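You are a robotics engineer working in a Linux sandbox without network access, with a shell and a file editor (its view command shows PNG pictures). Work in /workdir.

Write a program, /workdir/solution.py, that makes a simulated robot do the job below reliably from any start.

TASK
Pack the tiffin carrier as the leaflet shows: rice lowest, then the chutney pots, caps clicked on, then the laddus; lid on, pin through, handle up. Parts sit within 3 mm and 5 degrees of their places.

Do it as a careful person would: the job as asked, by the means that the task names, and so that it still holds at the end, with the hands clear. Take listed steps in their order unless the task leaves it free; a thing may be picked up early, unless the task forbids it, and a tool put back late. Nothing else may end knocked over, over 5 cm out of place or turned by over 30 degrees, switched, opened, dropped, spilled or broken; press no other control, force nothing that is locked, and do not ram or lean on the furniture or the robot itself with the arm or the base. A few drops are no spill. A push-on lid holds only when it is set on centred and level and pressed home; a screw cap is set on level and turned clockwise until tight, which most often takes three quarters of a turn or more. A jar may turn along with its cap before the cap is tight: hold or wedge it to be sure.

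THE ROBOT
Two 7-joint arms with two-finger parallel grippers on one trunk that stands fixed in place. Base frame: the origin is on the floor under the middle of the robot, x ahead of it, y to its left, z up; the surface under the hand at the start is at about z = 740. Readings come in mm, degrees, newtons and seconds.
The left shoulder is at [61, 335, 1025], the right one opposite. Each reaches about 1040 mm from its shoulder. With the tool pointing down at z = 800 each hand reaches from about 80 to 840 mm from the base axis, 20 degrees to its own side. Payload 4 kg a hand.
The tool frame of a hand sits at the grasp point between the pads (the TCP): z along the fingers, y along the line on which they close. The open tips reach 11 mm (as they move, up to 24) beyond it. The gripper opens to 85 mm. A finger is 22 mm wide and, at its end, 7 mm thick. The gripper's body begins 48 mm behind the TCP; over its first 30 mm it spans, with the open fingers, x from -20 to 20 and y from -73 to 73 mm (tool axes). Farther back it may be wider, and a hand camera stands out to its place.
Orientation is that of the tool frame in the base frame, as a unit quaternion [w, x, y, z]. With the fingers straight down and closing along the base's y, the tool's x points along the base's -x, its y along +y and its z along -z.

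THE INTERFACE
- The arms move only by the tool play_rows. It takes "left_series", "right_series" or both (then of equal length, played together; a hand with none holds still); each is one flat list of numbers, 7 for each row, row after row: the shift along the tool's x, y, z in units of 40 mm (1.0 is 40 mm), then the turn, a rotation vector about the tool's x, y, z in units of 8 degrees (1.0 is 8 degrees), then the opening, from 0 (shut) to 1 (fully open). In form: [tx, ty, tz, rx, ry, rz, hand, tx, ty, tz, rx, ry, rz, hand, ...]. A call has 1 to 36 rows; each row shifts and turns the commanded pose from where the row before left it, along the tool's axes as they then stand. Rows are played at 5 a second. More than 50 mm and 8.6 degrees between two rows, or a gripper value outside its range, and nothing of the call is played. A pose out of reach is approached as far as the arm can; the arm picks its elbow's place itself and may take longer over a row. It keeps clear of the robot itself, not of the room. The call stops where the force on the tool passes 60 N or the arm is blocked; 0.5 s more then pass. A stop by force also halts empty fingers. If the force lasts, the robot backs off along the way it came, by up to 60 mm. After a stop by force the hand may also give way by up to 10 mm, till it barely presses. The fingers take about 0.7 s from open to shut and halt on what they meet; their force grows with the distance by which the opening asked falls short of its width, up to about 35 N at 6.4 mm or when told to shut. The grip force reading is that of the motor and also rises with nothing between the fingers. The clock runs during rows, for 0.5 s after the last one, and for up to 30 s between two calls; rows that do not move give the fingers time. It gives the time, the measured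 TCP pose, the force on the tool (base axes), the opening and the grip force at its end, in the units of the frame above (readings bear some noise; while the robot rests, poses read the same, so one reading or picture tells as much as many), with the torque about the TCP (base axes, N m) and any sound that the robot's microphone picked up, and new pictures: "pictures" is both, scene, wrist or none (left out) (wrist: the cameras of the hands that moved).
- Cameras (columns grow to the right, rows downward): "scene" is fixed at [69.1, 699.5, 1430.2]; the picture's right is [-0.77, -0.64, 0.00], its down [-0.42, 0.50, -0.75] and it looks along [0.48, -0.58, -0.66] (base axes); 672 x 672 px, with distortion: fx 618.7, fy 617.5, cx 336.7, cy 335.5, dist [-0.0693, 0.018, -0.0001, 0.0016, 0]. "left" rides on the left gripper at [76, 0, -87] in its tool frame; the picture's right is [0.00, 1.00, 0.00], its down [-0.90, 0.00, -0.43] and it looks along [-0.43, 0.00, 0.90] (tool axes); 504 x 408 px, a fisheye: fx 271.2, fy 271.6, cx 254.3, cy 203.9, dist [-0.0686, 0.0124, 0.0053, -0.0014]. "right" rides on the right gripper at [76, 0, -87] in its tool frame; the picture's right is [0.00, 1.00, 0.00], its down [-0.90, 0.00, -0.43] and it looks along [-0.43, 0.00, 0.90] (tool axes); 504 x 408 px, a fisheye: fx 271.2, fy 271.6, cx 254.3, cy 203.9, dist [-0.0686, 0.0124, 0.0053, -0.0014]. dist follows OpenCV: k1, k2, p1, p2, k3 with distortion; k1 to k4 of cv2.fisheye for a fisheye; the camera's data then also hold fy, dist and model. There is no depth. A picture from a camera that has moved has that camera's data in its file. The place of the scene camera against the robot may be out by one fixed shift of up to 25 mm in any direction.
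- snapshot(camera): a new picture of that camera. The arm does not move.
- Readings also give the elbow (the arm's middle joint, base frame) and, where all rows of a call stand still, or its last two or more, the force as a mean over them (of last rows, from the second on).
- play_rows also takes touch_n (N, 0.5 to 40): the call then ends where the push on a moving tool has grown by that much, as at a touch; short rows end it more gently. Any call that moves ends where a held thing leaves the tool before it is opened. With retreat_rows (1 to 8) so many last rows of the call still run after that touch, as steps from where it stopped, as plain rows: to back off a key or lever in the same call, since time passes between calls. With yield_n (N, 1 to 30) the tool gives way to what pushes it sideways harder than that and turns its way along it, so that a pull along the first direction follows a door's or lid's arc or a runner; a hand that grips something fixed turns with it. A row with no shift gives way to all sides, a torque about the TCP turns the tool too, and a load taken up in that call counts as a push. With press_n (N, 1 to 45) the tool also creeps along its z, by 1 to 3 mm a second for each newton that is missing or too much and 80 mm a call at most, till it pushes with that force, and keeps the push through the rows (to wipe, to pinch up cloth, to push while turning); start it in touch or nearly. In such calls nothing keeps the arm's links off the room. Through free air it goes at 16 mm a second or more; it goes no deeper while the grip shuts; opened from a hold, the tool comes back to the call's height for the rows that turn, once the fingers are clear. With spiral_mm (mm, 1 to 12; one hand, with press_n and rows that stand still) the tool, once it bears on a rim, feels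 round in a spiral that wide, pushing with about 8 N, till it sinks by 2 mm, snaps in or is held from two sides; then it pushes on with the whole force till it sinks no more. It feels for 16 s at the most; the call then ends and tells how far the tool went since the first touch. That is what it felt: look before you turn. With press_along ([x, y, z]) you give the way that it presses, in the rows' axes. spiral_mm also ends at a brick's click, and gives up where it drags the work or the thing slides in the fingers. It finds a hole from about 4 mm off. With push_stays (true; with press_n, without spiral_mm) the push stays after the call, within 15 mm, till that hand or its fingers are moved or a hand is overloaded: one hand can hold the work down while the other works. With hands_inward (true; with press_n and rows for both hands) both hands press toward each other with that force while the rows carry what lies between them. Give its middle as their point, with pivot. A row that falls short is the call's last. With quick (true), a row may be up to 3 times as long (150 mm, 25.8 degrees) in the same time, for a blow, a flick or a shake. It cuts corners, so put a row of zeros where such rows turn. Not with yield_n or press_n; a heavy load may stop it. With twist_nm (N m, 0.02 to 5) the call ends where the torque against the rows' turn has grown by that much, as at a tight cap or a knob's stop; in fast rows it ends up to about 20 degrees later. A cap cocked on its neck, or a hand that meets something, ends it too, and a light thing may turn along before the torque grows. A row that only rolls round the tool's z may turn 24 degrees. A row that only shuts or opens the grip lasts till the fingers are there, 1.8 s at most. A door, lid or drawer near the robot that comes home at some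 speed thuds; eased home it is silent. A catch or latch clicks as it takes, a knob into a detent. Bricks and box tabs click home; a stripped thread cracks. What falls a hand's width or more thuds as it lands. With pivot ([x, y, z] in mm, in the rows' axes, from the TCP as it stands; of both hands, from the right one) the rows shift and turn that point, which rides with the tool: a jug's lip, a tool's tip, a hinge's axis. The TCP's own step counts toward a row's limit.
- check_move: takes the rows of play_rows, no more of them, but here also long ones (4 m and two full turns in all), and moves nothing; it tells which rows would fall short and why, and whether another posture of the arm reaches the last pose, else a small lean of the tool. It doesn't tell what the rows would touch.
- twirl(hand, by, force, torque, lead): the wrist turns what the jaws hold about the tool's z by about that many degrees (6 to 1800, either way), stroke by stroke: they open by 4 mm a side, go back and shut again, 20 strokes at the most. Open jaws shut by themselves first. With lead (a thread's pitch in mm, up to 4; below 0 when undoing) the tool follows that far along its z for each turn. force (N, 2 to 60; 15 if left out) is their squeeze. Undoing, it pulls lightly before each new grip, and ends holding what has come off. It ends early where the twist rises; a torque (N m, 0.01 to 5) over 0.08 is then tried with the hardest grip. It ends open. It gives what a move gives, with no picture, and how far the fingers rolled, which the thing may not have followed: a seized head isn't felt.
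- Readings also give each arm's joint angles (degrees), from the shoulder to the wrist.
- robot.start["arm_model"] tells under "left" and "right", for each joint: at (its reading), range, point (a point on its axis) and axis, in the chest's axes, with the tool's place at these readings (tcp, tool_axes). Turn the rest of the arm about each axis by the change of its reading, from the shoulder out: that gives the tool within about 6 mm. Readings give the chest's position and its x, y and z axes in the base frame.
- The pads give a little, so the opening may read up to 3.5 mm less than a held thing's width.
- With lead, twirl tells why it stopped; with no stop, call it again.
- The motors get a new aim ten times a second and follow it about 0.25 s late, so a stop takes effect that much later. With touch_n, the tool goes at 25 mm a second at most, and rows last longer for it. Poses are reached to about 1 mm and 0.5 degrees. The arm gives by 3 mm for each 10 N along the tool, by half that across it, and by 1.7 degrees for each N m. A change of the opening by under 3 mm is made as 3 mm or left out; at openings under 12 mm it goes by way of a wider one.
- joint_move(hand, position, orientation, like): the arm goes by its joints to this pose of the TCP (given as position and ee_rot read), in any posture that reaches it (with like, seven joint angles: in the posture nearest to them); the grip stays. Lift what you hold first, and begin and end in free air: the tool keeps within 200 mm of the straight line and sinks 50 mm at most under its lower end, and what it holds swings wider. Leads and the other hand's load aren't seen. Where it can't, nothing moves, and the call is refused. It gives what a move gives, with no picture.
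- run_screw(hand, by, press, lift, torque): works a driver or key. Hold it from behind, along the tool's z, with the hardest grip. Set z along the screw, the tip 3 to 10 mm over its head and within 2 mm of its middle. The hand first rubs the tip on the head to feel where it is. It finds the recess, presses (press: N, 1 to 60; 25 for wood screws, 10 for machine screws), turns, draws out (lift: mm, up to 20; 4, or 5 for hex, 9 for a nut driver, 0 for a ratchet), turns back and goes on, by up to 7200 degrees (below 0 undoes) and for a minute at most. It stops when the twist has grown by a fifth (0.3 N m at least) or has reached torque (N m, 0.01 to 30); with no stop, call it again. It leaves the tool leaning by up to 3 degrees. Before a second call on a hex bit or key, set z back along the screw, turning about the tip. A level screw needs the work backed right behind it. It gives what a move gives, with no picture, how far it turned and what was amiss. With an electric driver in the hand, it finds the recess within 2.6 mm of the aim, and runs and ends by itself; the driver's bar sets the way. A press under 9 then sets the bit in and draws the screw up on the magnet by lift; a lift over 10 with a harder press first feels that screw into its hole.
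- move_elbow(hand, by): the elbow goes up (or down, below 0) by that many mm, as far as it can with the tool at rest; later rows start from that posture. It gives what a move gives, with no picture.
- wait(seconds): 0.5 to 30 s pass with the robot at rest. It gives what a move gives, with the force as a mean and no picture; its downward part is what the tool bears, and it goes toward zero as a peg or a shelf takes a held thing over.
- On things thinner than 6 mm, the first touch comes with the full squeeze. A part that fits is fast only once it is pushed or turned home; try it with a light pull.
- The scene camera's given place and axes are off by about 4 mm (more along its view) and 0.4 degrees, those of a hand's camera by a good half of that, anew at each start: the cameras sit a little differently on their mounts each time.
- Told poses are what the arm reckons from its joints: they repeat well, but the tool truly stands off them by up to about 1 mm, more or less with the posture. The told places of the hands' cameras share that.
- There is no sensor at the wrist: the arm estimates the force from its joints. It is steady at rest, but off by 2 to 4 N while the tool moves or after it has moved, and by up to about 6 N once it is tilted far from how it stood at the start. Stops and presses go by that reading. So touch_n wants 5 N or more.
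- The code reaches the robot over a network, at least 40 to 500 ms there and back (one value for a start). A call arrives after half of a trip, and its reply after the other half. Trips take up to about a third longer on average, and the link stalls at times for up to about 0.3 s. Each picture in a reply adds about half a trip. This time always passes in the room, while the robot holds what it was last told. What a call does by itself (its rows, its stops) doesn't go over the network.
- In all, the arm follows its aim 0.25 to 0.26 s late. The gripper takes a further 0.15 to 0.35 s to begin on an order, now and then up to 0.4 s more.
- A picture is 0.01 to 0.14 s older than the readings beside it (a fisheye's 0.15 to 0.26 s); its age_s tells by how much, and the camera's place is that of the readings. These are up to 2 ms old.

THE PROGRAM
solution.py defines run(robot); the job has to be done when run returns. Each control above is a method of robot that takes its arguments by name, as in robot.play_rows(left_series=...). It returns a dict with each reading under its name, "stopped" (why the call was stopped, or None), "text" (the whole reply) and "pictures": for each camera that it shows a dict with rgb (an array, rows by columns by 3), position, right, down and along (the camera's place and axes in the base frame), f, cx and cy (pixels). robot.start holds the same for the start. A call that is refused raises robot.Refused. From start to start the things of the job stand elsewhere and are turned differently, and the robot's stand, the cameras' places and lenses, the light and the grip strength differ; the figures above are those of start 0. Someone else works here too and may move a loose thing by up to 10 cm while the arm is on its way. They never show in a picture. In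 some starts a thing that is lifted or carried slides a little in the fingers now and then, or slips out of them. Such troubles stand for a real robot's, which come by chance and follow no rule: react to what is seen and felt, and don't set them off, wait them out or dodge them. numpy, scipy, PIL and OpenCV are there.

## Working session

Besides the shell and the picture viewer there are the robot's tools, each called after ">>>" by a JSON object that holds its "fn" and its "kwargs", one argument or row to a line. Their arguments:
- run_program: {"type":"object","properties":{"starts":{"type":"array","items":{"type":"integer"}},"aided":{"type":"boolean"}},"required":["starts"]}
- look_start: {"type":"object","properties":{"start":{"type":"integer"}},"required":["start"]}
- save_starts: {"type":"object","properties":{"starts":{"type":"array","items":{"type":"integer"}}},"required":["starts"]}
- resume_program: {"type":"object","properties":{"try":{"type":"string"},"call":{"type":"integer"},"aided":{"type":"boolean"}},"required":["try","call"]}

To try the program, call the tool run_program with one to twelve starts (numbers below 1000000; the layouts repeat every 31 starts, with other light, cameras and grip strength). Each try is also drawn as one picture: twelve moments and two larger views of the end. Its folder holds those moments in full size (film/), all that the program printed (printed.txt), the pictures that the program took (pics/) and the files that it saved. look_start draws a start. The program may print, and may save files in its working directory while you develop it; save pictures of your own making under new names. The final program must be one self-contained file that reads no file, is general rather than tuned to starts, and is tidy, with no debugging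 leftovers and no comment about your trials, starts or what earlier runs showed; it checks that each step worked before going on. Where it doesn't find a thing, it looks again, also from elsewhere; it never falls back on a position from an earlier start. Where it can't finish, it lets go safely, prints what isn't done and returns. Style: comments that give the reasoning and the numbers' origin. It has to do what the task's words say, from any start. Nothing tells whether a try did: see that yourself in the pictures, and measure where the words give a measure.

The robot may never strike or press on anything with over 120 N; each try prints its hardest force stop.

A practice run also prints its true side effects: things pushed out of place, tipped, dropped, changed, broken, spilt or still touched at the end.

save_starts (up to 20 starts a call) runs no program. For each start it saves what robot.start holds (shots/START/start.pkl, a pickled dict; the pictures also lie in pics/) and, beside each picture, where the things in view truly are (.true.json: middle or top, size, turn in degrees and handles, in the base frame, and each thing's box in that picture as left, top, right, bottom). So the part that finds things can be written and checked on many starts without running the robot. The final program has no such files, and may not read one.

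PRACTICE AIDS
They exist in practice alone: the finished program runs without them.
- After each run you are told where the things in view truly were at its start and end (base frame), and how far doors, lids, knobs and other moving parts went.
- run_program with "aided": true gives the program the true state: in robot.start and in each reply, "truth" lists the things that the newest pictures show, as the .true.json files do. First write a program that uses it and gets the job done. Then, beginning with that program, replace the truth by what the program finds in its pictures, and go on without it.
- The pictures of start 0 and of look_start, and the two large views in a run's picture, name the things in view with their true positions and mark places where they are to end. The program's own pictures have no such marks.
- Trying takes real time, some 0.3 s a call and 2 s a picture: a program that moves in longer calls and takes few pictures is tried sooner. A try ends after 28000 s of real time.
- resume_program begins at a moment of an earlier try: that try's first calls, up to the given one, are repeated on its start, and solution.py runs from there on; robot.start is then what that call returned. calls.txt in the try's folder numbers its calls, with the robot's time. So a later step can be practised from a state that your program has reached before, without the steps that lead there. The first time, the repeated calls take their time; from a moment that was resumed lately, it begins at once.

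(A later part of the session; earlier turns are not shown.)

```bash
cd /workdir/dev; cat s4.py
```

```text
# ------------------------------------------------------------------ things
# All sizes were measured on the things, in pictures and by the fingers' opening.

FLOOR, PITCH = 2.6, 50.0   # the lowest tier's foot stands this high, each next one by PITCH higher
TIER_FLOOR = 6.4           # a tier's floor over its foot
CAP_SEAT = 22.0            # a clicked cap's foot over its pot's
FRAME_TOP, HOLE_Z, HINGE_Z, UPRIGHT_X = 207.0, 188.5, 200.5, 73.0
HANDLE_REACH, FOLDED, RAISED = 99.7, -10.0, 90.0
PIN_TIP, PIN_HEAD, PIN_SLOPE = 195.5, 8.3, 1.55  # tip from the head's middle, head's radius, slope as it lies


def handle_line(degrees, raised):
    """Points of the handle's arch in frame axes, the handle raised from level by an angle."""
    x, y, _ = polar(1, np.asarray(degrees, float)).T
    return np.outer(79 * x, X) + np.outer(HANDLE_REACH * y ** 0.71, turn(X, raised) @ Y) + HINGE_Z * Z


def handle_outline(raised):
    wire = np.concatenate([np.arange(1, 10, 1.5), np.arange(11, 68, 3)])
    return np.vstack([rod(handle_line(wire, raised), 1.9), rod(handle_line(180 - wire, raised), 1.9),
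                      rod(handle_line(np.arange(74, 107, 4), raised), 5.5)])


def hoop(radius, x, count, **shape):
    """A ring about the x axis."""
    return ring(radius, x, count, **shape)[:, (2, 0, 1, 5, 3, 4, 6, 7)]


def pin_outline():
    """The pin's origin is the middle of its head, its x towards the tip."""
    return np.vstack([rod(np.outer(np.linspace(-10, 10, 10), X), PIN_HEAD),
                      rod(np.outer(np.linspace(18, PIN_TIP - 4, 36), X), 2.4),
                      *(hoop(PIN_HEAD - 0.5, x, 24) for x in (-12.5, 12.5))])


# `colour` fills the outline; `border` is the colour whose border the outline follows (None: any edge).
Kind = namedtuple("Kind", "count radius height outline colour border")
KINDS = {
    "frame": Kind(1, 71, 8, ring(71.7, 7.5, 96), None, None),
    "rice tier": Kind(1, 69, 55, ring(69.5, 54, 96), "rice", None),
    "lid": Kind(1, 69, 30, ring(69.6, 6.5, 96), None, None),
    "tier": Kind(2, 69, 55, ring(69.5, 54, 96), None, None),
    "laddu": Kind(4, 20.5, 40, ring(0, 22.3, 48, rounding=19.3), "orange", "orange"),
    "cap": Kind(3, 26.5, 11, ring(27, 11, 48, wall=10), "blue", "blue"),
    "red pot": Kind(1, 23, 30, ring(22.5, 29, 48), "red", "red"),
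    "green pot": Kind(1, 23, 30, ring(22.5, 29, 48), "green", "green"),
    "white pot": Kind(1, 23, 30, ring(22.5, 29, 48), "grey", None),
    "pin": Kind(1, PIN_HEAD, PIN_HEAD, pin_outline(), "red", None),
}
GLOBE = np.vstack([polar(np.sqrt(1 - z * z), range(0, 360, 10), z) for z in np.arange(-0.95, 1, 0.1)])  # even in area
SURE = 0.25  # mean edge strength: a true outline has 0.4 to 0.65, a chance one under 0.2


class Thing:
    """A loose thing; its pose is that of the middle of its foot."""

    sure, is_round = SURE, True

    def __init__(self, name, pose):
        self.name, self.kind, self.pose = name, KINDS[name], pose
        self.shape = name.split()[-1]
        self.outline, self.strength = self.kind.outline, 0.0

    @property
    def is_big(self):
        return self.kind.radius > 50

    def at(self, p, yaw):
        """Its pose as it rests at a place on the table."""
        return standing(p, yaw)

    def fit(self, views, freedoms):
        """Moves the thing to where the views show it. Returns whether they do."""
        pose, self.strength = fit_outline(self.outline, self.kind.border, self.pose, views, freedoms)
        if self.strength > self.sure:
            self.pose = pose
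        return self.strength > self.sure

    def refit(self, views, by):
        return self.fit(views, shifts(by, X, Y))

    def stays(self, views):
        """Whether the views show it within 3 mm of where it was."""
        p = self.pose.p
        return self.refit(views, 4) and apart(p, self.pose.p) < 3

    def still_there(self, view):
        """Whether a poor view, as one in the hand's shade, shows the thing where it is thought to be."""
        strength = fit_outline(self.outline, self.kind.border, self.pose, [view], shifts(3, X, Y))[1]
        return strength > 0.6 * self.sure or not self.in_view(view)

    def recheck(self, view):
        """Finds the thing where it has been put. Pots and laddus that are further off have to be packed anew."""
        return self.refit([view], 7) or self.shape not in ("pot", "laddu") and self.refit([view], 22)

    def in_view(self, view, share=0.3):
        return view.sample(view.shown, contour(self.outline, self.pose, view.camera.p)[0]).mean() > share

    def locate(self, views):
        """Finds the whole pose from a rough place."""
        return self.refit(views, 8)

    def posts(self):
        steps = {"laddu": ((27, 20.5), (35, 16), (40, 9)), "lid": ((13, 69), (30, 14))}
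        return placed(self.pose, np.array([(0, 0, *step) for step in
                                           steps.get(self.name, [(self.kind.height, self.kind.radius)])]))

    def underside(self):
        """Balls, in the thing's own axes, that stand for it while it is carried."""
        return np.array([(*p, 0) for p in polar(self.kind.radius, np.arange(0, 360, 10))])

    def hull(self):
        """Points that enclose it."""
        foot = self.underside()[:, :3] * 1.05
        return self.pose.out(np.vstack([foot, foot + self.kind.height * Z]))

    def best_of(self, poses, views):
        self.pose = max(poses, key=lambda pose: evidence(self.outline, None, pose, views, grain=2)[0][0])


class Fallen(Thing):
    """A small thing that is tipped, or that lies in the frame.

    Its pose is that of its middle; its top is tilted towards the yaw.
    """

    sure, is_round = 0.2, False  # steel on its side mirrors the table, and gives only 0.25
    # Radius, the middle's height over the foot, and the tilts at which it comes to rest on the table.
    SHAPES = {"pot": (22.5, 15, (0, 90, 180)), "cap": (26.5, 5.5, (0, 90, 180)), "laddu": (19.3, 22.3, (0, 71, 104, 135))}

    def __init__(self, name, p, yaw=0.0, tilt=0.0):
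        super().__init__(name, Pose(p, turn(Z, yaw) @ turn(Y, tilt)))
        self.tilt, (radius, self.half, self.rests) = tilt, self.SHAPES[self.shape]
        cos, sin, _ = polar(1, tilt)
        if self.shape == "laddu":
            self.middle = max(self.half * cos + 12.4 * sin, radius)  # its height, on the cup's foot or on its side
            self.outline = np.vstack([ring(0, 0, 24, rounding=19.8), hoop(0, 0, 24, rounding=19.8)])
            self.body = 1.1 * radius * GLOBE[::3]
        else:
            self.middle, end = self.half * abs(cos) + radius * sin, self.half - 0.5
            rims = np.vstack([ring(radius, end, 48), ring(radius - 0.5, -end, 48)])
            # Of a pot, the arcs on top show best; of a cap, the border of its blue.
            sides = rod(np.outer(np.linspace(-0.8, 0.8, int(0.7 * self.half)) * self.half, Z), radius)
            self.outline = np.vstack([
                rims[rims[:, 2] * cos > end / 2] if abs(cos) > 0.5 else rims[:0],
                ring(radius, end, 48, wall=2 * end) if self.shape == "cap" else rims[rims[:, 0] * sin < -0.4 * radius],
                sides if sin > 0.5 else sides[:0]])
            self.body = rims[::2, :3]
        self.kind = self.kind._replace(radius=np.linalg.norm(self.body, axis=1).max(),
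                                       border="blue" if self.shape == "cap" else None)

    @property
    def yaw(self):
        return heading(self.pose.R[:, 1]) - 90

    @property
    def on_table(self):
        return self.pose.p[2] - self.middle < TABLE + 6

    def at(self, p, yaw):
        return Pose(at_height(p, TABLE + self.middle), turn(Z, yaw) @ turn(Y, self.tilt))

    def refit(self, views, by):
        """It was found from several sides, which one view can't better. In a tier that may not show it at all."""
        return all(self.still_there(view) for view in views)

    def in_view(self, view, share=0.3):
        return self.on_table and super().in_view(view, share)

    def posts(self):
        return np.array([(*self.pose.p + self.middle * Z, self.kind.radius)])

    def underside(self):
        """It may lie against a wall, which it can then be lifted along."""
        return np.column_stack([0.85 * self.body, np.zeros(len(self.body))])

    def hull(self):
        return self.pose.out(1.1 * self.body)

    def tint(self, views, colour, z):
        """How much of a colour the views show at a level across its axis."""
        return np.mean([v.sample(v.shares[colour], self.pose.out(polar(12, range(0, 360, 30), z))) for v in views] or 0)

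    def credit(self, views):
        """A measure of how well the views show its top to be where its pose has it."""
        sides = {v: unit(self.pose.into(v.camera.p)) for v in views}
        if self.shape == "laddu":  # the ball is orange above its middle, the cup white below it
            points = self.pose.out(18 * GLOBE)
            return sum((GLOBE @ side - 0.3).clip(0) * v.sample(v.shown, points)
                       @ ((v.sample(v.tones, points)[:, 1] < -0.5) == (GLOBE[:, 2] > 0)) for v, side in sides.items())
        if self.shape == "pot" and 60 < self.tilt < 120:  # its foot mirrors the table
            return sum(-end * self.tint([v for v in views if end * sides[v][2] > 0.2], "table", end * self.half)
                       for end in (-1, 1))
        # In a pot's top and in a cap's foot, a floor's far edge shows 9 mm in. Its
        # strength is over 0.12 and 0.38; from the other end it is under 0.05 and 0.18.
        end, doubt, radius = (-1, 0.28, 25) if self.shape == "cap" else (1, 0.08, 21)
        floor, found = ring(radius, end * (self.half - 9.3), 48), np.zeros(2)
        for v in (v for v in views if end * sides[v][2] > 0.2):
            total, count = evidence(floor[floor[:, :3] @ unit(flat(sides[v])) < -0.6 * radius], None, self.pose,
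                                    [v], np.array(shifts(0.5 * end, *np.outer(range(-2, 4), self.pose.R[:, 2]))))
            found += total.max(), count
        return (found[0] - doubt * found[1]) / max(found[1], 1)

    def settled(self, yaw, tilt):
        """The thing at this place with its top tilted so; as it rests on the table, if it nearly does."""
        thing = Fallen(self.name, self.pose.p, yaw, min(self.rests, key=lambda rest: abs(rest - tilt)))
        if thing.on_table and abs(thing.tilt - tilt) < 18:
            thing.pose = thing.at(self.pose.p, yaw)
        else:
            thing = Fallen(self.name, self.pose.p, yaw, tilt)
        thing.strength = self.strength
        return thing


def examine(name, spots, views):
    """A small thing, however it lies, that the views show resting on one of the spots; or None."""
    is_ball, rough = name == "laddu", []
    moves = np.hstack([spots - spots.mean(0), 0 * spots])

    def strengths(thing, *moves, **options):
        total, count = evidence(thing.outline, thing.kind.border, thing.pose, views, *moves, **options, hidden_too=True)
        return total / count

    ways = [(yaw, tilt) for tilt, step in ((0, 360), (22, 45), (45, 30), (68, 24), (90, 15)) for yaw in range(0, 360, step)]
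    for way in ways[:1] if is_ball else ways:
        thing = Fallen(name, spots.mean(0), *way)
        thing.pose.p += thing.middle * Z
        found = strengths(thing, moves, grain=2)
        thing.pose.p += moves[found.argmax(), :3]
        rough.append((found.max(), thing))
    things = [thing for _, thing in sorted(rough, key=lambda r: -r[0])[:6]
              if thing.fit(views, shifts(5, X, Y, Z) + turns(12, X, Y) * (not is_ball))]
    best = max(things, key=strengths, default=None)
    if best is None or strengths(best) < best.sure:
        return None
    if is_ball and np.mean([v.sample(v.shares["orange"] * v.shown, best.pose.out(18 * GLOBE)) for v in views]) < 0.05:
        return None  # a small circle is found by chance too; of a laddu, at least a seventh shows orange
    tops = np.outer((1, -1), best.pose.R[:, 2])
    ways = product(range(0, 360, 10), best.rests) if is_ball else [(heading(top), angle_between(top, Z)) for top in tops]
    thing = max((best.settled(*way) for way in ways), key=lambda t: t.credit(views))
    if thing.tilt or not thing.on_table:
        return thing
    upright = Thing(name, standing(at_height(thing.pose.p, TABLE)))
    return upright if thing.tint(views, upright.kind.colour, 5) > 0.4 and upright.refit(views, 4) else None


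class Frame(Thing):
    """The carrier's frame with what is stacked in it: up to three tiers, then the lid."""

    sure = 0.22  # of an upright's rounded edges only the outer side shows
    is_round = False

    def __init__(self, name, pose, stacked=0, raised=FOLDED):
        super().__init__(name, pose)
        self.stack(stacked, raised)

    def stack(self, stacked, raised=FOLDED):
        self.stacked, self.raised = stacked, raised
        top = KINDS[("frame", "tier", "tier", "tier", "lid")[stacked]]
        foot = FLOOR + PITCH * (stacked - 1) if stacked else 0
        self.rim, self.top = top.outline + np.eye(8)[2] * foot, foot + top.height
        heights = np.linspace(max(self.top, 100), FRAME_TOP - 5, 8)
        sides = [edge(np.outer(heights, Z) + (x * UPRIGHT_X, y * 9.7, 0), np.tile(s * Z, (8, 1)), 1.6)
                 for x, y, s in product((-1, 1), repeat=3)]
        # A tier may stand 2 mm off the middle, so its rim is left out unless too little else shows from above.
        self.outline = np.vstack([handle_outline(raised), *sides, self.rim[:None if self.is_up or not stacked else 0]])

    @property
    def is_up(self):
        return self.raised > RAISED - 20

    def refit(self, views, by):
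        return self.fit(views, shifts(by, X, Y) + turns(0.8 * by, Z))

    def locate(self, views):
        middle = fit_outline(self.rim, None, self.pose, views, shifts(8, X, Y))[0].p
        self.best_of([standing(middle, yaw) for yaw in range(0, 360, 3)], views)
        return self.refit(views, 4)

    def shows_rim(self, view):
        """Whether its uppermost rim is where it should be, which shows even where a load hides the uprights."""
        return fit_outline(self.rim, None, self.pose, [view], shifts(4, X, Y))[1] > 0.28

    def holds(self, thing, place, view):
        """Where, in frame axes, a view from above shows a thing that is to stand near the place; or None."""
        thing.pose = self.pose @ standing(place, 180)
        if not (thing.in_view(view, 0.6) and thing.recheck(view)):
            return None
        if thing.shape == "lid" and view.sample(view.shares["orange"], thing.pose.out(polar(40, range(360)))).mean() > 0.2:
            return None  # the open tier's rim is like the lid's, but the laddus show in it
        # Shade and mirror images at the tier's wall shift the outlines by up to 1 mm along the radius.
        scale = {"pot": 0.97, "cap": 0.98, "laddu": 1.015}.get(thing.shape, 1)
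        return self.pose.into(thing.pose.p) * (scale, scale, 1)

    def spots_inside(self):
        """Where a small thing may rest in the top tier: on its floor, or on what is packed in it."""
        floor = FLOOR + PITCH * (self.stacked - 1) + TIER_FLOOR
        spots = np.vstack([level_grid((-56, -56), (56, 56), 4, floor + z).reshape(-1, 3) for z in range(0, 33, 8)])
        return self.pose.out(spots[np.linalg.norm(flat(spots), axis=1) < 58])

    def find_handle(self, view):
        """Swinging the handle may have dragged the carrier, so its angle is taken from where the lid shows."""
        pose, strength = fit_outline(self.rim, None, self.pose, [view], shifts(12, X, Y))
        if strength > self.sure:
            angles = np.arange(FOLDED, RAISED + 10)
            strengths = [evidence(handle_outline(a), None, pose, [view], grain=1)[0][0] for a in angles]
            self.pose = pose
            self.stack(self.stacked, angles[np.argmax(strengths)])

    def tipping(self, view):
        """The degrees by which the full carrier is tipped away from a camera on its +x side, going by its seams."""
        seams = np.vstack([rod(polar(69, np.arange(-75, 76, 5), z), 1.5) for z in np.arange(4) * PITCH + 6.6])
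        x, y, _ = self.pose.R.T
        about_far_edge = (*np.cross(np.radians(9) * y, 71 * x), *9 * y)
        pose, _ = fit_outline(seams, None, self.pose, [view], shifts(3, y) + [about_far_edge])
        return -turn_vector(pose.R @ self.pose.R.T) @ y

    def posts(self):
        """The top tier is an open ring, so the fingers may go into it."""
        arch = handle_line(np.arange(1, 180, 2.5), self.raised)
        thick = np.where(np.abs(arch[:, :1]) < 28, 5.5, 2)
        rows = [np.hstack([arch + thick * Z, thick]),
                [(x * UPRIGHT_X, y, FRAME_TOP, 1.6) for x in (-1, 1) for y in np.linspace(-9.5, 9.5, 7)],
                [(*point, 1.2) for point in polar(68, np.arange(0, 360, 3), self.rim[0, 2] + 1)]]
        if self.stacked == 4:
            rows.append([(0, 0, self.top, 14), (0, 0, self.top - 18, 62)])
        return placed(self.pose, np.vstack(rows))


class Pin(Thing):
    """The locking pin, which may lie flat, have one end up on something, or hang in the frame."""

    is_round = False

    @staticmethod
    def lying(p, yaw, slope=PIN_SLOPE, z=PIN_HEAD):
        return Pose(at_height(p, TABLE + z), turn(Z, yaw) @ turn(Y, slope))

    def at(self, p, yaw):
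        return self.lying(p, yaw)

    @property
    def is_flat(self):
        return np.all(self.pose.out([0 * X, PIN_TIP * X])[:, 2] - TABLE < (PIN_HEAD + 3, 7))

    def refit(self, views, by):
        return self.fit(views, shifts(by, X, Y) + turns(0.5 * by, Z))

    def recheck(self, view):
        """In the frame the shaft's edges don't tell how far in it is; the end of the head's red top does."""
        top = self.pose.out(level_grid((-24, -3), (8, 3), 0.25, PIN_HEAD - 1.5))  # it hangs 1.5 mm low in the holes
        red = view.sample(view.shares["red"], top).mean(1)
        end = np.argmax(red > red.max() / 2) * 0.25 - 24 - 1.5  # the head's dark edge takes 1.5 mm
        self.pose = self.pose.moved((end + 12.5) * self.pose.R[:, 0])
        return red.max() > max(0.3, 2 * red[0]) and self.still_there(view)

    def locate(self, views, slopes=(3, -4), z=14):
        self.best_of([self.lying(self.pose.p, yaw, s, z) for yaw in range(0, 360, 2) for s in slopes], views)
        for size in (8, 3):
            freedoms = shifts(size, X, Y, Z) + turns(size / 2, Z, self.pose.R[:, 1])
            self.pose = fit_outline(self.outline, None, self.pose, views, freedoms)[0]
        if self.is_flat:
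            self.pose = self.lying(self.pose.p, self.pose.yaw)
        return self.refit(views, 3)

    def locate_aloft(self, views):
        """Finds it at any height within 200 mm of a rough place, going by where all the views show red."""
        grid = np.stack([level_grid(self.pose.p - 200, self.pose.p + 200, 4, TABLE + z) for z in range(8, 230, 4)])
        red = np.min([v.sample(v.shares["red"] * v.shown, grid) for v in views], 0)
        self.pose = standing(grid.reshape(-1, 3)[uniform_filter(red, 4).argmax()])
        return self.locate(views, range(-60, 12, 3), self.pose.p[2] - TABLE)

    def way_out(self, frame):
        """The shift along its shaft that frees it from the frame's holes; none if it isn't in them."""
        along, *aside = self.pose.into(frame.pose.out((UPRIGHT_X, 0, HOLE_Z)))
        return -self.pose.R[:, 0] * max(PIN_TIP + 15 - along, 0) * (np.hypot(*aside) < 10)

    def posts(self):
        line = self.pose.out(np.outer(np.arange(-6, PIN_TIP, 6), X))
        thick = np.where(np.arange(len(line))[:, None] < 3, PIN_HEAD + 1, 3)
        return np.hstack([line + thick * Z, thick])

    def underside(self):
        return np.array([(x, 0, 0, PIN_HEAD if x < 12 else 2.5) for x in np.arange(-6, PIN_TIP, 6)])


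class TableMap:
    """The table seen from above, put together from several views."""

    STEP = 3.0

    def __init__(self, views):
        self.views, self.levels = views, {}
        self.grid = level_grid((0, -1150), (1200, 900), self.STEP, TABLE)
        self.bare = self.level(0)["table"]
        self.on_table = np.zeros(self.bare.shape, np.uint8)
        cells = cv2.findNonZero(cv2.erode(np.uint8(self.bare > 0.5), self.disc(9)))
        if cells is None:
            raise Trouble("the table is not to be seen")
        cv2.fillConvexPoly(self.on_table, cv2.convexHull(cells), 1)

    def level(self, z):
        """For each colour, how surely each spot at a height has it. Slanting views count less."""
        z = 8 * round(z / 8)
        if z not in self.levels:
            points, total, weights = self.grid + z * Z, 0, 1e-3
            for v in self.views:
                pixels = v.project(points)
                weight = values(v.shown, pixels) * np.float32(unit(v.camera.p - points)[..., 2] - 0.45).clip(0)
                total, weights = total + weight * [values(v.shares[c], pixels) for c in COLOURS], weights + weight
            self.levels[z] = dict(zip(COLOURS, total / weights))
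        return self.levels[z]

    def forget_pictures(self):
        """Frees some 300 MB once all is found."""
        for view in self.views:
            view.edge_maps.clear()
        self.views, self.levels = [], {}

    def cells(self, points):
        """The map's index of each point."""
        steps = np.round((points[..., :2] - self.grid[0, 0, :2]) / self.STEP).astype(int)
        return tuple(np.clip(steps[..., i], 0, self.bare.shape[i] - 1) for i in (0, 1))

    def disc(self, outer, inner=-1.0):
        cells = int(outer / self.STEP)
        far = self.STEP * np.hypot(*np.mgrid[-cells:cells + 1, -cells:cells + 1])
        return np.uint8((far <= outer) & (far > inner))

    def mean(self, image, outer, inner=-1.0):
        kernel = self.disc(outer, inner)
        return cv2.filter2D(image, -1, kernel / kernel.sum())

    def spots(self, kind, z):
        """Places where a patch of the kind's size and colour lies at a height within bare table, best first."""
        share = self.level(z)
        inside = share[kind.colour] if kind.colour else 1 - share["table"]
        around = 1 - inside if kind is KINDS["pin"] else share["table"]
        match = self.mean(inside, 0.85 * kind.radius) * self.mean(around, kind.radius + 12, kind.radius + 3) ** 2
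        peaks = (match * self.on_table > 0.12) & (match == cv2.dilate(match, self.disc(kind.radius + 6)))
        return [(self.grid[peaks][i], match[peaks][i]) for i in np.argsort(-match[peaks])[:kind.count + 6]]

    def patch(self, image, least_width):
        """The cells of the largest patch on the table that is at least this wide, or None."""
        mask = cv2.morphologyEx(np.uint8(image * self.on_table > 0.6), cv2.MORPH_OPEN, np.ones([least_width // 3] * 2))
        count, labels, stats, _ = cv2.connectedComponentsWithStats(mask)
        return np.float32(self.grid[labels == 1 + stats[1:, 4].argmax()][:, :2]) if count > 1 else None

    def rest_posts(self, things):
        """The pin's rest: a board of 140 x 40 x 8 with notched blocks, 24 high, at its ends."""
        wood = sum(self.level(8)[colour] for colour in ("wood", "orange", "red"))
        for thing in things:
            if thing.shape != "pin":
                wood[np.linalg.norm(self.grid - thing.pose.p, axis=2) < thing.kind.radius + 8] = 0
        cells = self.patch(cv2.morphologyEx(wood, cv2.MORPH_CLOSE, self.disc(9)), 21)  # the pin may lie across it
        if cells is None:
            return np.zeros((0, 4))
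        middle, sides, angle = cv2.minAreaRect(cells)
        rest = standing((*middle, TABLE), angle + 90 * (sides[1] > sides[0]))
        return placed(rest, np.array([(x, y, 25 if abs(x) > 50 else 8, 7) for x in range(-64, 65, 8) for y in (-14, 0, 14)]))

    def leaflet_posts(self):
        """The leaflet: from its foot, the long side towards the robot, it rises at 61 degrees to 270 mm."""
        cells = self.patch(self.bare < 0.25, 45)
        if cells is None:
            return np.zeros((0, 4))
        corners = cv2.approxPolyDP(cv2.convexHull(cells), 6, True)[:, 0]
        a, b = min(zip(corners, np.roll(corners, 1, 0)),
                   key=lambda side: np.linalg.norm(side[0] + side[1]) / 2 - min(apart(*side), 350))
        leaflet = standing((*a, TABLE), heading(a - b) + 90)
        behind, along = ((cells - a) @ leaflet.R[:2, :2]).T
        foot = along[behind < 40]
        return placed(leaflet, np.array([(x, y, min(1.8 * x + 8, 275), 9) for x in range(6, 170, 12)
                                         for y in np.linspace(foot.min(), foot.max(), 36)]))


def find_things(table, wanted, known, stacked, raised):
    """The wanted things (names with their counts) that the map's views show, the known ones among them."""
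    found = list(known)
    for name, kind in KINDS.items():
        make, z = Thing, kind.outline[0, 2]
        if name == "frame":
            make = partial(Frame, stacked=stacked, raised=raised)
            z = make(name, standing(Z)).rim[0, 2]
        elif name == "pin":
            make, z = Pin, 16
        candidates = []
        for p, match in table.spots(kind, z) if wanted[name] > sum(t.name == name for t in known) else ():
            thing = make(name, standing(p))
            # The pin alone may lie over another thing, but its head can't be the red pot.
            if all(apart(p, other.pose.p) > other.kind.radius + thing.kind.radius - 10 for other in found) \
                    and thing.locate(table.views):
                candidates.append((thing.strength * match ** 0.5, thing))
        for _, thing in sorted(candidates, key=lambda c: -c[0]):
            same = [other for other in found if other.name == name]
            if len(same) < wanted[name] and all(apart(thing.pose.p, o.pose.p) > 30 for o in same):
                found.append(thing)
    return found
```

```bash
cd /workdir/dev; cat s2.py
```

```text
# -------------------------------------------------------------------- arms

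UPPER_ARM, FOREARM, WRIST_TO_TCP = 420.8, 314.3, 309.2  # from the arm model's joint points
ROW_MM, ROW_DEGREES, FULL_OPENING = 40.0, 8.0, 85.0     # units of play_rows
CRUISE = TABLE + 280  # here a held tier, 53 mm under the TCP, passes 20 mm over the frame


class Arm:
    """One arm, moved along straight legs with its elbow up."""

    def __init__(self, rig, name):
        self.rig, self.name = rig, name
        self.side = 1 if name == "left" else -1
        chest = np.array(rig.reading["chest position"], float)
        first, second = rig.reading["arm_model"][name]["point"][:2]
        self.shoulder = chest + at_height(first, second[2])
        self.opening = FULL_OPENING  # as commanded
        self.cruise = CRUISE         # the height at which it crosses the table
        self.pivot = np.zeros(3)     # the point, in tool axes, that keeps to straight lines
        self.mount, self.mount_error = None, np.zeros(6)
        self.parking = self.station(40 * self.side, 400, 1130, -90 * self.side)

    def read(self, what):
        return self.rig.reading[f"{self.name}_{what}"]

    @property
    def pose(self):
        w, x, y, z = self.read("ee_rot")
        return Pose(self.read("position"), Rotation.from_quat([x, y, z, w]).as_matrix())

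    @property
    def width(self):
        return float(self.read("grip_width"))

    def station(self, bearing, far, z, roll=0.0, lean=0.0):
        """A pose as seen from the shoulder; at a roll of 0 the camera is on the far side."""
        return Pose(at_height(self.shoulder + polar(far, bearing), z), pointing_down(bearing + 180 + roll, lean))

    def posture(self, pose):
        """The elbow-up posture for a pose."""
        to_wrist = pose.p - WRIST_TO_TCP * pose.R[:, 2] - self.shoulder
        far = np.linalg.norm(to_wrist)
        d = min(max(far, 150), UPPER_ARM + FOREARM - 1)
        pitch = np.arccos(to_wrist[2] / far) - np.arccos((UPPER_ARM ** 2 + d * d - FOREARM ** 2) / (2 * UPPER_ARM * d))
        upper = unit(flat(to_wrist)) * np.sin(pitch) + Z * np.cos(pitch)
        fore = unit(to_wrist * d / far - UPPER_ARM * upper)
        return dict(far=far, bearing=heading(to_wrist), pitch=np.degrees(pitch), fore=fore,
                    elbow=angle_between(upper, fore), wrist=angle_between(fore, pose.R[:, 2]),
                    roll=-heading(fore @ pose.R))

    def reach(self, pose):
        """Margin, roughly in degrees, to a straight elbow and to the end of joint 6."""
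        q = self.posture(pose)
        return min((722 - q["far"]) / 2, 110 - q["wrist"])

    def ease(self, pose):
        """Margin to all limits of the arm; a pose can be used from 0 up."""
        q = self.posture(pose)
        return min(self.reach(pose), (q["far"] - 300) / 2, q["wrist"] - 18,
                   156 - abs(q["roll"]), 80 - abs(self.side * q["bearing"] - 20))

    def drawn_in(self, pose):
        """The pose, drawn towards the shoulder as far as the arm's reach asks."""
        inward = unit(flat(self.shoulder - pose.p))
        for _ in range(12):
            margin = self.reach(pose)
            if margin > -0.2:
                break
            pose = pose.moved(inward * (0.5 - 2.2 * margin))
        return pose

    def balls(self, pose, width):
        """Hand, wrist joint and forearm at a pose, for `clearance`."""
        wrist = pose.p - WRIST_TO_TCP * pose.R[:, 2]
        forearm = wrist - np.outer((0, 50, 100, 150), self.posture(pose)["fore"])
        return np.vstack([placed(pose, hand_balls(round(width))), np.column_stack([forearm, np.full(4, 55)])])

    def wound(self, pose):
        """The pose's yaw and tilt, the yaw counted so that joint 7 needn't cross its stop.

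        The stop lies where the camera points back along the forearm.
        """
        q, (yaw, tilt) = self.posture(pose), yaw_and_tilt(pose.R)
        near = q["bearing"] + 180 - q["roll"]
        return np.array([near + wrap(yaw - near), *tilt])

    def legs(self, stops, step):
        """Poses through the stops, one for a row, with a gentle start and end of each leg.

        The tilt turns along with the yaw, which keeps a load level. Short
        steps turn slowly too: the wrist lags, and would cut a fast swing by 4 mm.
        """
        poses = []
        for a, b in zip(stops, stops[1:]):
            first, change = self.wound(a), self.wound(b) - self.wound(a)
            if abs(wrap(change[0])) < 10:
                change[0] = wrap(change[0])
            start, way = a.out(self.pivot), b.out(self.pivot) - a.out(self.pivot)
            count = int(np.ceil(max(np.linalg.norm(way) / step, np.linalg.norm(change) / min(step / 2, 7.5), 1e-6)))
            for share in np.cumsum([0.5] + [1.0] * (count - 1) + [0.5]) / count:
                yaw, *tilt = first + share * change
                R = turn(Z, yaw) @ turn(tilt, 1) @ DOWN
                poses.append(Pose(start + share * way - R @ self.pivot, R))
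        return poses

    def ascent(self, pose, slant=False, top=0.0):
        """Poses from this one up to a height, upright or slanting with the tool, drawn in to stay in reach."""
        back = slant * flat(pose.R[:, 2]) / pose.R[2, 2]
        rise = max((top or self.cruise) - pose.p[2], 0)
        heights = [h for h in (5, 15, *range(35, 300, 25)) if h < rise - 4] + [rise]
        return [pose] + [self.drawn_in(pose.moved(h * Z + max(h - 15, 0) * back)) for h in heights]

    def crossing(self, start, goal):
        return [self.drawn_in(p) for p in self.legs([start, goal], 36)[:-1]] + [goal]

    def play(self, poses, opening=None, still=0, **options):
        """Plays the poses, one a row. Returns whether that ended at a touch.

        Rows are counted from the measured pose, which takes out the arm's sag.
        """
        if opening is not None:
            self.opening = float(np.clip(opening, 0, FULL_OPENING))
        poses = list(poses)
        poses += [poses[-1] if poses else self.pose] * still
        while poses:
            here, series = self.pose, []
            while poses and len(series) < 36 * 7:
                step = here.inverse() @ poses[0]
                row = np.concatenate([step.p / ROW_MM, turn_vector(step.R) / ROW_DEGREES])
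                length = max(np.linalg.norm(row[:3]) / 1.2, np.linalg.norm(row[3:]) / 1.05)
                if length > 1:  # more than a row may take
                    row /= np.ceil(length)
                    here = here @ Pose(row[:3] * ROW_MM, turn(row[3:], ROW_DEGREES))
                else:
                    here = poses.pop(0)
                series += [*map(float, row), self.opening / FULL_OPENING]
            reply = self.rig.call("play_rows", **{f"{self.name}_series": series}, **options)
            if reply["stopped"] and "touch_n" in options and "as was asked" in reply["stopped"]:
                return True
            if reply["stopped"]:
                kind = Slip if "left the tool" in reply["stopped"] else Trouble
                raise kind(f"the {self.name} arm was {reply['stopped'].split(';')[0]}")
            if "out of reach" in reply["text"] and difference(self.pose, here) > 3:
                raise OutOfReach(f"the {self.name} arm can't reach its goal")
        return False

    def move(self, *stops, step=40.0, **options):
        return self.play(self.legs([self.pose, *stops], step), **options)

    def feel(self, goal, step):
        """Moves until something is met, and returns whether it was.

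        The force reading wanders by up to 4 N, so a touch must come twice at one place.
        """
        last = None
        while self.move(goal, step=step, touch_n=6, still=2):
            if last is not None and np.linalg.norm(self.pose.p - last) < 2:
                return True
            last = self.pose.p
        return False

    def travel(self, *stops, top=0.0, **options):
        """Rises, crosses to the first stop and goes on through the others.

        Two still rows end it, as a picture is up to 0.26 s older than its readings.
        """
        up = self.ascent(self.pose, top=top)
        self.play(up[1:] + self.crossing(up[-1], stops[0]) + list(stops[1:]), still=2, **options)
        # The arm spreads each roll over its joints, which swings the elbow aside; joint 3 shows how far.
        _, pitch, swing = self.read("joint angles")[:3]
        if abs(swing) > 25 and pitch > 10:
            self.rig.call("move_elbow", hand=self.name, by=150)

    def grip(self, opening):
        """Sets the opening. A thing that is lost as the fingers close still lies between them, so they go on."""
        for _ in range(3):
            with suppress(Slip):
                self.play([], opening, still=3)
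                break

    def park(self):
        """Rises from any posture and goes by the joints into the elbow-up one, beside the work."""
        up = self.ascent(self.pose, top=self.cruise + 40)
        near = at_height(self.shoulder + 400 * unit(flat(up[-1].p - self.shoulder)), 1110)
        with suppress(OutOfReach):  # in another posture the arm reaches less far, but it still rises
            self.play(up[1:] + self.legs([up[-1], Pose(near, pointing_down(yaw_and_tilt(up[-1].R)[0]))], 40))
        q = self.posture(self.parking)
        like = [-self.side * q["bearing"], q["pitch"], 0, q["elbow"], 0, q["wrist"], self.side * q["roll"]]
        x, y, z, w = Rotation.from_matrix(self.parking.R).as_quat()
        self.rig.call("joint_move", hand=self.name, position=[float(v) for v in self.parking.p],
                      orientation=[float(v) for v in (w, x, y, z)], like=[float(v) for v in like])

    def viewpoint(self, point, R, z=0.0):
        """The pose that has the camera above the point, as far as the arm reaches."""
        return self.drawn_in(Pose(at_height(point - R @ self.mount, z or self.cruise), R))

    def look(self):
        picture = self.rig.call("snapshot", camera=self.name)["pictures"][self.name]
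        if self.mount is None:
            self.mount = self.pose.into(picture["position"])
        return View(picture, self.pose, self.width, self.mount, self.mount_error)


class Rig:
    """The robot and its latest readings."""

    def __init__(self, robot):
        self.robot, self.reading = robot, dict(robot.start)
        self.arms = (Arm(self, "right"), Arm(self, "left"))
        self.clicks = 0  # heard so far

    def call(self, control, **arguments):
        try:
            reply = getattr(self.robot, control)(**arguments)
        except self.robot.Refused as refusal:
            raise Trouble(f"{control} was refused: {refusal}") from None
        self.reading.update(reply)
        self.clicks += "snap" in reply["text"]
        return reply
```

```bash
cd /workdir/dev; ls -d /workdir/*/065* /workdir/tries/065* 2>/dev/null; cat lg.py; cat dbg.py; cat ld3.py; cat t53.py
```

```text
/workdir/runs/065_start1738
/workdir/runs/065_start1801
/workdir/runs/065_start1833
/workdir/runs/065_start1897
/workdir/runs/065_start421
/workdir/runs/065_start460
import sys,re
run,a,b=sys.argv[1],int(sys.argv[2]),int(sys.argv[3])
L=open(f'/workdir/runs/{run}/log.txt').read().split('\n')
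for h,t in zip(L[::2],L[1::2]):
    n=int(h.split()[0][1:])
    if a<=n<=b:
        g=lambda k:(re.search(k+r': ([^|]*)',t) or [0,''])[1].strip()
        x=[l.strip() for l in t.split('|') if not l.strip().startswith(('left_','right_','clock'))]
        print(h[:90].replace("'",""),g('position'),'F',g('_force'),'w',g('grip_width'),'f',g('finger_force'),' '.join(x)[:70])


# ======================= DEV ONLY
import pickle,time,traceback
np.set_printoptions(precision=1,suppress=True,linewidth=200)
_N=[0]; _J=[None]; _T0=time.time()
def _w(*a):
    with open('dev.txt','a') as f: print(f"#{_N[0]}",*a,file=f)
_call=Rig.call
def _logged(self,control,**a):
    r=_call(self,control,**a); _N[0]+=1
    with open('log.txt','a') as f:
        h=[k[:-7] for k in a if k.endswith('series')]+[a.get('hand',a.get('camera'))]
        o='left' if h[0]=='right' else 'right'
        f.write(f"#{_N[0]} {control} { {k:(v if not k.endswith('series') else len(v)//7) for k,v in a.items()} }\n"+' | '.join(l for l in r['text'].split('\n') if not l.startswith((o,'chest')) and 'elbow:' not in l and 'joints allow' not in l)+'\n')
    if control!='snapshot':
        x=[l for l in r['text'].split('\n') if not l.startswith(('left_','right_','clock','chest')) and 'as was asked' not in l and 'joints allow' not in l and not(control=='move_elbow' and 'out of reach' in l)]
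        if x: _w('TEXT',x)
    return r
Rig.call=_logged
_look=Arm.look
def _l(self):
    v=_look(self); v.tag=_N[0]; v.truth=self.rig.reading.get('truth')
    p=dict(self.rig.reading['pictures'][self.name]); j=_J[0]; c=j and j.carry
    ctx=dict(done=len(j.packed),frame=j.scene and (j.scene.frame.pose.p,j.scene.frame.pose.R,j.scene.frame.stacked),thing=c and c.thing.name,pose=c and (c.thing.pose.p,c.thing.pose.R),
             in_hand=c and c.in_hand and (c.in_hand.p,c.in_hand.R),who=[f.name for f in traceback.extract_stack()[-5:-1]]) if j else {}
    pickle.dump(dict(pic=p,p=v.tool.p,R=v.tool.R,w=v.width,err=self.mount_error,mount=self.mount,hand=self.name,truth=v.truth,ctx=ctx),open(f'v{_N[0]:03d}.pkl','wb'))
    return v
Arm.look=_l
_NAME={'frame':'tiffin frame','tier':'tiffin tier','lid':'tiffin lid','cap':'blue pot cap','pin':'locking pin','red pot':'chutney pot','green pot':'chutney pot','white pot':'chutney pot'}
def _mid(th): return th.pose.p if isinstance(th,Fallen) else th.pose.out((91.5,0,0)) if th.name=='pin' else th.pose.out(Z*{'frame':103.5,'laddu':19,'cap':5.5}.get(th.shape,th.kind.height/2))
def _err(th,T):
    c=_mid(th); t=min((t for t in T or [] if t['name']==_NAME.get(th.name,th.name)),key=lambda t:np.linalg.norm(t['centre']-c),default=None)
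    if t is None: return '-'
    s=f"e{c-t['centre']}"
    if th.name=='frame': s+=f"/{wrap(th.pose.yaw-t['yaw']):.1f}d"
    if th.name=='pin': s+=f"/{wrap(th.pose.yaw+180-t['yaw']):.1f}d"
    elif t.get('tilt'): s+=f" tilt{t['tilt']}"
    return s
_fit=Thing.fit
def _f(self,views,fr):
    p=self.pose; ok=_fit(self,views,fr)
    if not isinstance(self,Fallen) and len(views)==1 and not any(f.name=='check_around' for f in traceback.extract_stack()) or (len(views)==1 and not ok):
        _w(f"  fit {self.name} h{views[0].tool.p[2]-TABLE:.0f} s{self.strength:.2f} d{self.pose.p-p.p}",_err(self,getattr(views[0],'truth',None)),'' if ok else 'FAIL')
    return ok
Thing.fit=_f
def _wrap(cls,name,after=None):
    g=getattr(cls,name)
    def h(self,*a,**k):
        rig=_J[0].rig
        if not after: _w(name,getattr(getattr(self,'thing',None),'name',''),f"t={rig.reading['clock']:.0f}")
        r=g(self,*a,**k)
        if after: _w('  '+name,after(self,a,r))
        return r
    setattr(cls,name,h)
for _n in('leave','pack','thread','nudge'): _wrap(Carry,_n)
for _n in('survey','swing_handle','free_pin','finish','put_down'): _wrap(Job,_n)
_tk=Carry.reach
def _t(self,action):
    R=(self.source.pose@self.hold.tool).R
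    _w('take'+'LOW'*bool(self.level) if action.__name__!='turn_upright' else 'TURN',self.thing.name,getattr(self.thing,'tilt',''),self.arm.name,self.source.pose.p[:2],f"lean{angle_between(R[:,2],-Z):.0f}",'slant'*self.source.slant,f"t={self.arm.rig.reading['clock']:.0f} real={time.time()-_T0:.0f}"); _tk(self,getattr(Carry,'close') if action.__name__=='close' else action)
Carry.reach=_t
_wrap(Carry,'close',lambda s,a,r:f"w{s.arm.width} f{s.arm.read('finger_force')} off{s.in_hand.p-s.hold.tool.inverse().p}")
_wrap(Carry,'set_down',lambda s,a,r:f"{s.arm.pose.p-a[0].p} {'' if r else 'EARLY'}")
_wrap(Frame,'tipping',lambda s,a,r:f"{r:.1f} F{_J[0].active.read('force')@s.pose.R} pin {_pinrel(a[0].truth,s)}")
_wrap(Frame,'find_handle',lambda s,a,r:f"{s.raised}")
def _pinrel(T,fr):
    p=[t for t in T or [] if t['name']=='locking pin']; F=[t for t in T or [] if t['name']=='tiffin frame']
    if not p: return ''
    if F: P=standing(at_height(F[0]['centre'],TABLE),F[0]['yaw'])
    else: P=fr.pose
    return f"{P.into(p[0]['centre'])} yaw{wrap(p[0]['yaw']-P.yaw):.1f} tilt{p[0].get('tilt')} ftilt{F and F[0].get('tilt')}"
_wrap(Carry,'look',lambda s,a,r:f"load {_err(s.thing,r.truth)} w{s.arm.width} slid{s.slid:.1f}"+(f" head{s.head_end(r)-s.head_end(s.first)}" if s.thing.shape=='pin' else ''))
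def _packed(s,a,r):
    T=s.arm.rig.reading.get('truth') or []; F=[t for t in T if t['name']=='tiffin frame']; j=_J[0]
    s.num=s.number
    st=STEPS[s.num]
    if not r: return f'{st.name} NOT SEEN'
    _R[s.num]=f"{st.name[:3]}~{apart(s.seen,st.place):.1f}"
    if not F: return f"seen{(s.seen-st.place)[:2]} {st.name}"
    F=standing(at_height(F[0]['centre'],TABLE),F[0]['yaw'])
    t=min((t for t in T if t['name']==_NAME.get(st.name,st.name)),key=lambda t:np.linalg.norm(t['centre']-F.out(st.place+Z*15)),default=None)
    if t is None: return 'none'
    e=F.into(t['centre'])-st.place*(st.name!='pin'); _R[s.num]=f"{st.name[:3]}{np.hypot(*e[:2]):.1f}"+(f"t{t['tilt']}" if t.get('tilt') and st.name!='pin' else '')
    return f"{s.num} seen{(s.seen-st.place)[:2]} TRUE {st.name} off{e[:2]} foot{t['foot_top_z'][0]-TABLE-st.place[2]:.1f} tilt{t.get('tilt')}"
_R={}
_wrap(Carry,'inspect',_packed)
_wrap(Job,'overview',lambda s,a,r:f"cam{s.scene.frame.pose.into(r.camera.p)} yaw{wrap(yaw_and_tilt(r.tool.R)[0]-s.scene.frame.pose.yaw):.0f} lean{angle_between(r.tool.R[:,2],-Z):.0f}")
_ex=examine
def examine(name,spots,views):
    t=_ex(name,spots,views); T=[x for v in views for x in getattr(v,'truth',None) or []]
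    _w('  examine',name,spots.mean(0)[:2],len(views),t and f"{type(t).__name__} s{t.strength:.2f} tilt={getattr(t,'tilt',0):.0f} z{t.pose.p[2]-TABLE:.0f} {_err(t,T)}")
    return t
_wrap(Job,'survey',lambda s,a,r:f"moved {[(t.name,t.pose.p[:2].round()) for t in r]} missing {list(s.missing())} odd {len(s.scene.odd)}")
_ji=Job.__init__
def _i(self,robot): _J[0]=self; _ji(self,robot)
Job.__init__=_i
_ti=Trouble.__init__
def _tt(self,*a): _w('TROUBLE',[f.name for f in traceback.extract_stack()[-6:-2]],_J[0].active and f'h{_J[0].active.pose.p[2]-TABLE:.0f} at{_J[0].active.pose.p[:2]}',*a); Exception.__init__(self,*a)
Trouble.__init__=_tt
_run=run
def run(robot):
    try: _run(robot)
    finally: print(' '.join(_R.values()),f"real {time.time()-_T0:.0f}s")
_wrap(Scene,'kept_low',lambda s,a,r:f"rows {len(r)} low z{min(p.p[2] for p in r[4:] or r)-a[1][0].p[2]:.0f} end {r[-1].p} {'PLAIN' if r is a[1] else ''}")
from ld2 import *
import glob,os
class Bot:
    start={'chest position':[0,0,1024.5],'arm_model':{h:{'point':[[61,335*k,-128],[60,330*k,0]]} for h,k in(('left',1),('right',-1))}}
def nums(run): return sorted(int(os.path.basename(f)[1:-4]) for f in glob.glob(f'/workdir/runs/{run}/v*.pkl'))
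def survey_views(run,a,b):
    vs=[V(run,n) for n in nums(run) if a<=n<=b]
    return [v for v in vs if 'sweep' in v.ctx['who']]
def rig():
    r=Rig(Bot)
    for a in r.arms: a.mount=np.array([76,0,-87.])
    return r
from sim import *
import io,contextlib
runs=sorted(os.path.basename(f)[:-4] for f in glob.glob('cache/0*.pkl'))
S=[]; ims=[]
def px(p): return int((700-p[1])*0.4),int((1050-p[0])*0.4)
for run in runs[int(sys.argv[1])::int(sys.argv[2])]:
    m,th,hands=load_scene(run)
    if len(th)<16: continue
    j=Sim(Bot); j.arms=[a for a in j.arms if a.name in hands]; j.scene=sc=Scene(m,th,j.arms,0,[])
    for a in j.arms: a.mount=np.array([76,0,-87.]); a.travel=lambda *a,**k:None; a.look=lambda:None
    for t in th:
        if t.shape=='pin': t.locate=lambda v:True
    with contextlib.redirect_stdout(io.StringIO()): j.prepare()
    im=np.full((320,600,3),255,np.uint8)
    for p in m.grid[::3,::3][m.on_table[::3,::3]>0]: cv2.circle(im,px(p),2,(225,240,225),-1)
    for o in sc.obstacles():
        for x,y,z,r in o: cv2.circle(im,px((x,y)),max(int(r*.4),1),(150,150,150),-1)
    out=run.ljust(12)
    for n in range(15):
        with contextlib.redirect_stdout(io.StringIO()): st,f=j.plan(n)
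        st.thing.pose=st.pose; a=st.arm; ih=st.hold.tool.inverse(); a.pivot=ih.out(PIN_TIP/2*X*(st.thing.shape=='pin'))
        way=a.ascent(st.pose@st.hold.tool,st.slant,sc.top(st.thing)); goal=sc.frame.pose@f.place@st.hold.tool
        t0=time.time(); w=sc.kept_low(st,way,goal); dt=time.time()-t0
        P=np.array([p.out(a.pivot) for p in w]); z=P[:,2]-P[0,2]; lev=[i for i in range(1,len(z)) if abs(z[i]-z[i-1])<1 and z[i]<400]
        g=goal.out(a.pivot); turnleft=np.linalg.norm(turn_vector(w[-1].R.T@goal.R)); ins=sc.gaps([])[m.cells(P[-1])]
        S.append((st.thing.shape,apart(P[0],g),apart(P[-1],g),z[lev[0]] if lev else -1,turnleft,np.linalg.norm(turn_vector(way[-1].R.T@goal.R)),sc.gaps([])[m.cells(P[0])],ins,dt,len(w),np.mean([clearance(np.array([(*at_height(p,TABLE),st.thing.kind.radius)]),sc.obstacles(st.thing))<0 for p in P[4:]])))
        col={'pot':(0,0,255),'cap':(255,0,0),'laddu':(0,160,255),'tier':(0,0,0),'lid':(0,150,0),'pin':(200,0,200)}[st.thing.shape]
        cv2.polylines(im,[np.int32([px(p) for p in P])],False,col,1); cv2.circle(im,px(P[-1]),3,col,-1)
        a.pivot=np.zeros(3); sc.loose.remove(st.thing); sc.frame.stack(sc.frame.stacked+st.thing.is_big)
    cv2.putText(im,run,(5,15),0,.5,(0,0,0)); ims.append(im)
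for sh in('tier','pot','cap','laddu','lid','pin'):
    A=np.array([s[1:] for s in S if s[0]==sh])
    print(sh.ljust(6),len(A),f"dist {A[:,0].mean():.0f} high {A[:,1].mean():.0f} (max {A[:,1].max():.0f}) level<=65: {((A[:,2]>0)&(A[:,2]<65)).mean():.2f} <=115: {((A[:,2]>0)&(A[:,2]<115)).mean():.2f} none {(A[:,2]<0).mean():.2f} turn left {A[:,3].mean():.0f} of {A[:,4].mean():.0f} depth {A[:,5].mean():.0f}->{A[:,6].mean():.0f} (min {A[:,6].min():.0f}) time {A[:,7].mean():.2f} max {A[:,7].max():.1f} rows {A[:,8].mean():.0f} over {A[:,9].mean():.3f}")
ims=ims[:9]
while len(ims)%3: ims.append(0*ims[0])
cv2.imwrite('/workdir/v/m.png',np.vstack([np.hstack(ims[i:i+3]) for i in range(0,len(ims),3)]))
```

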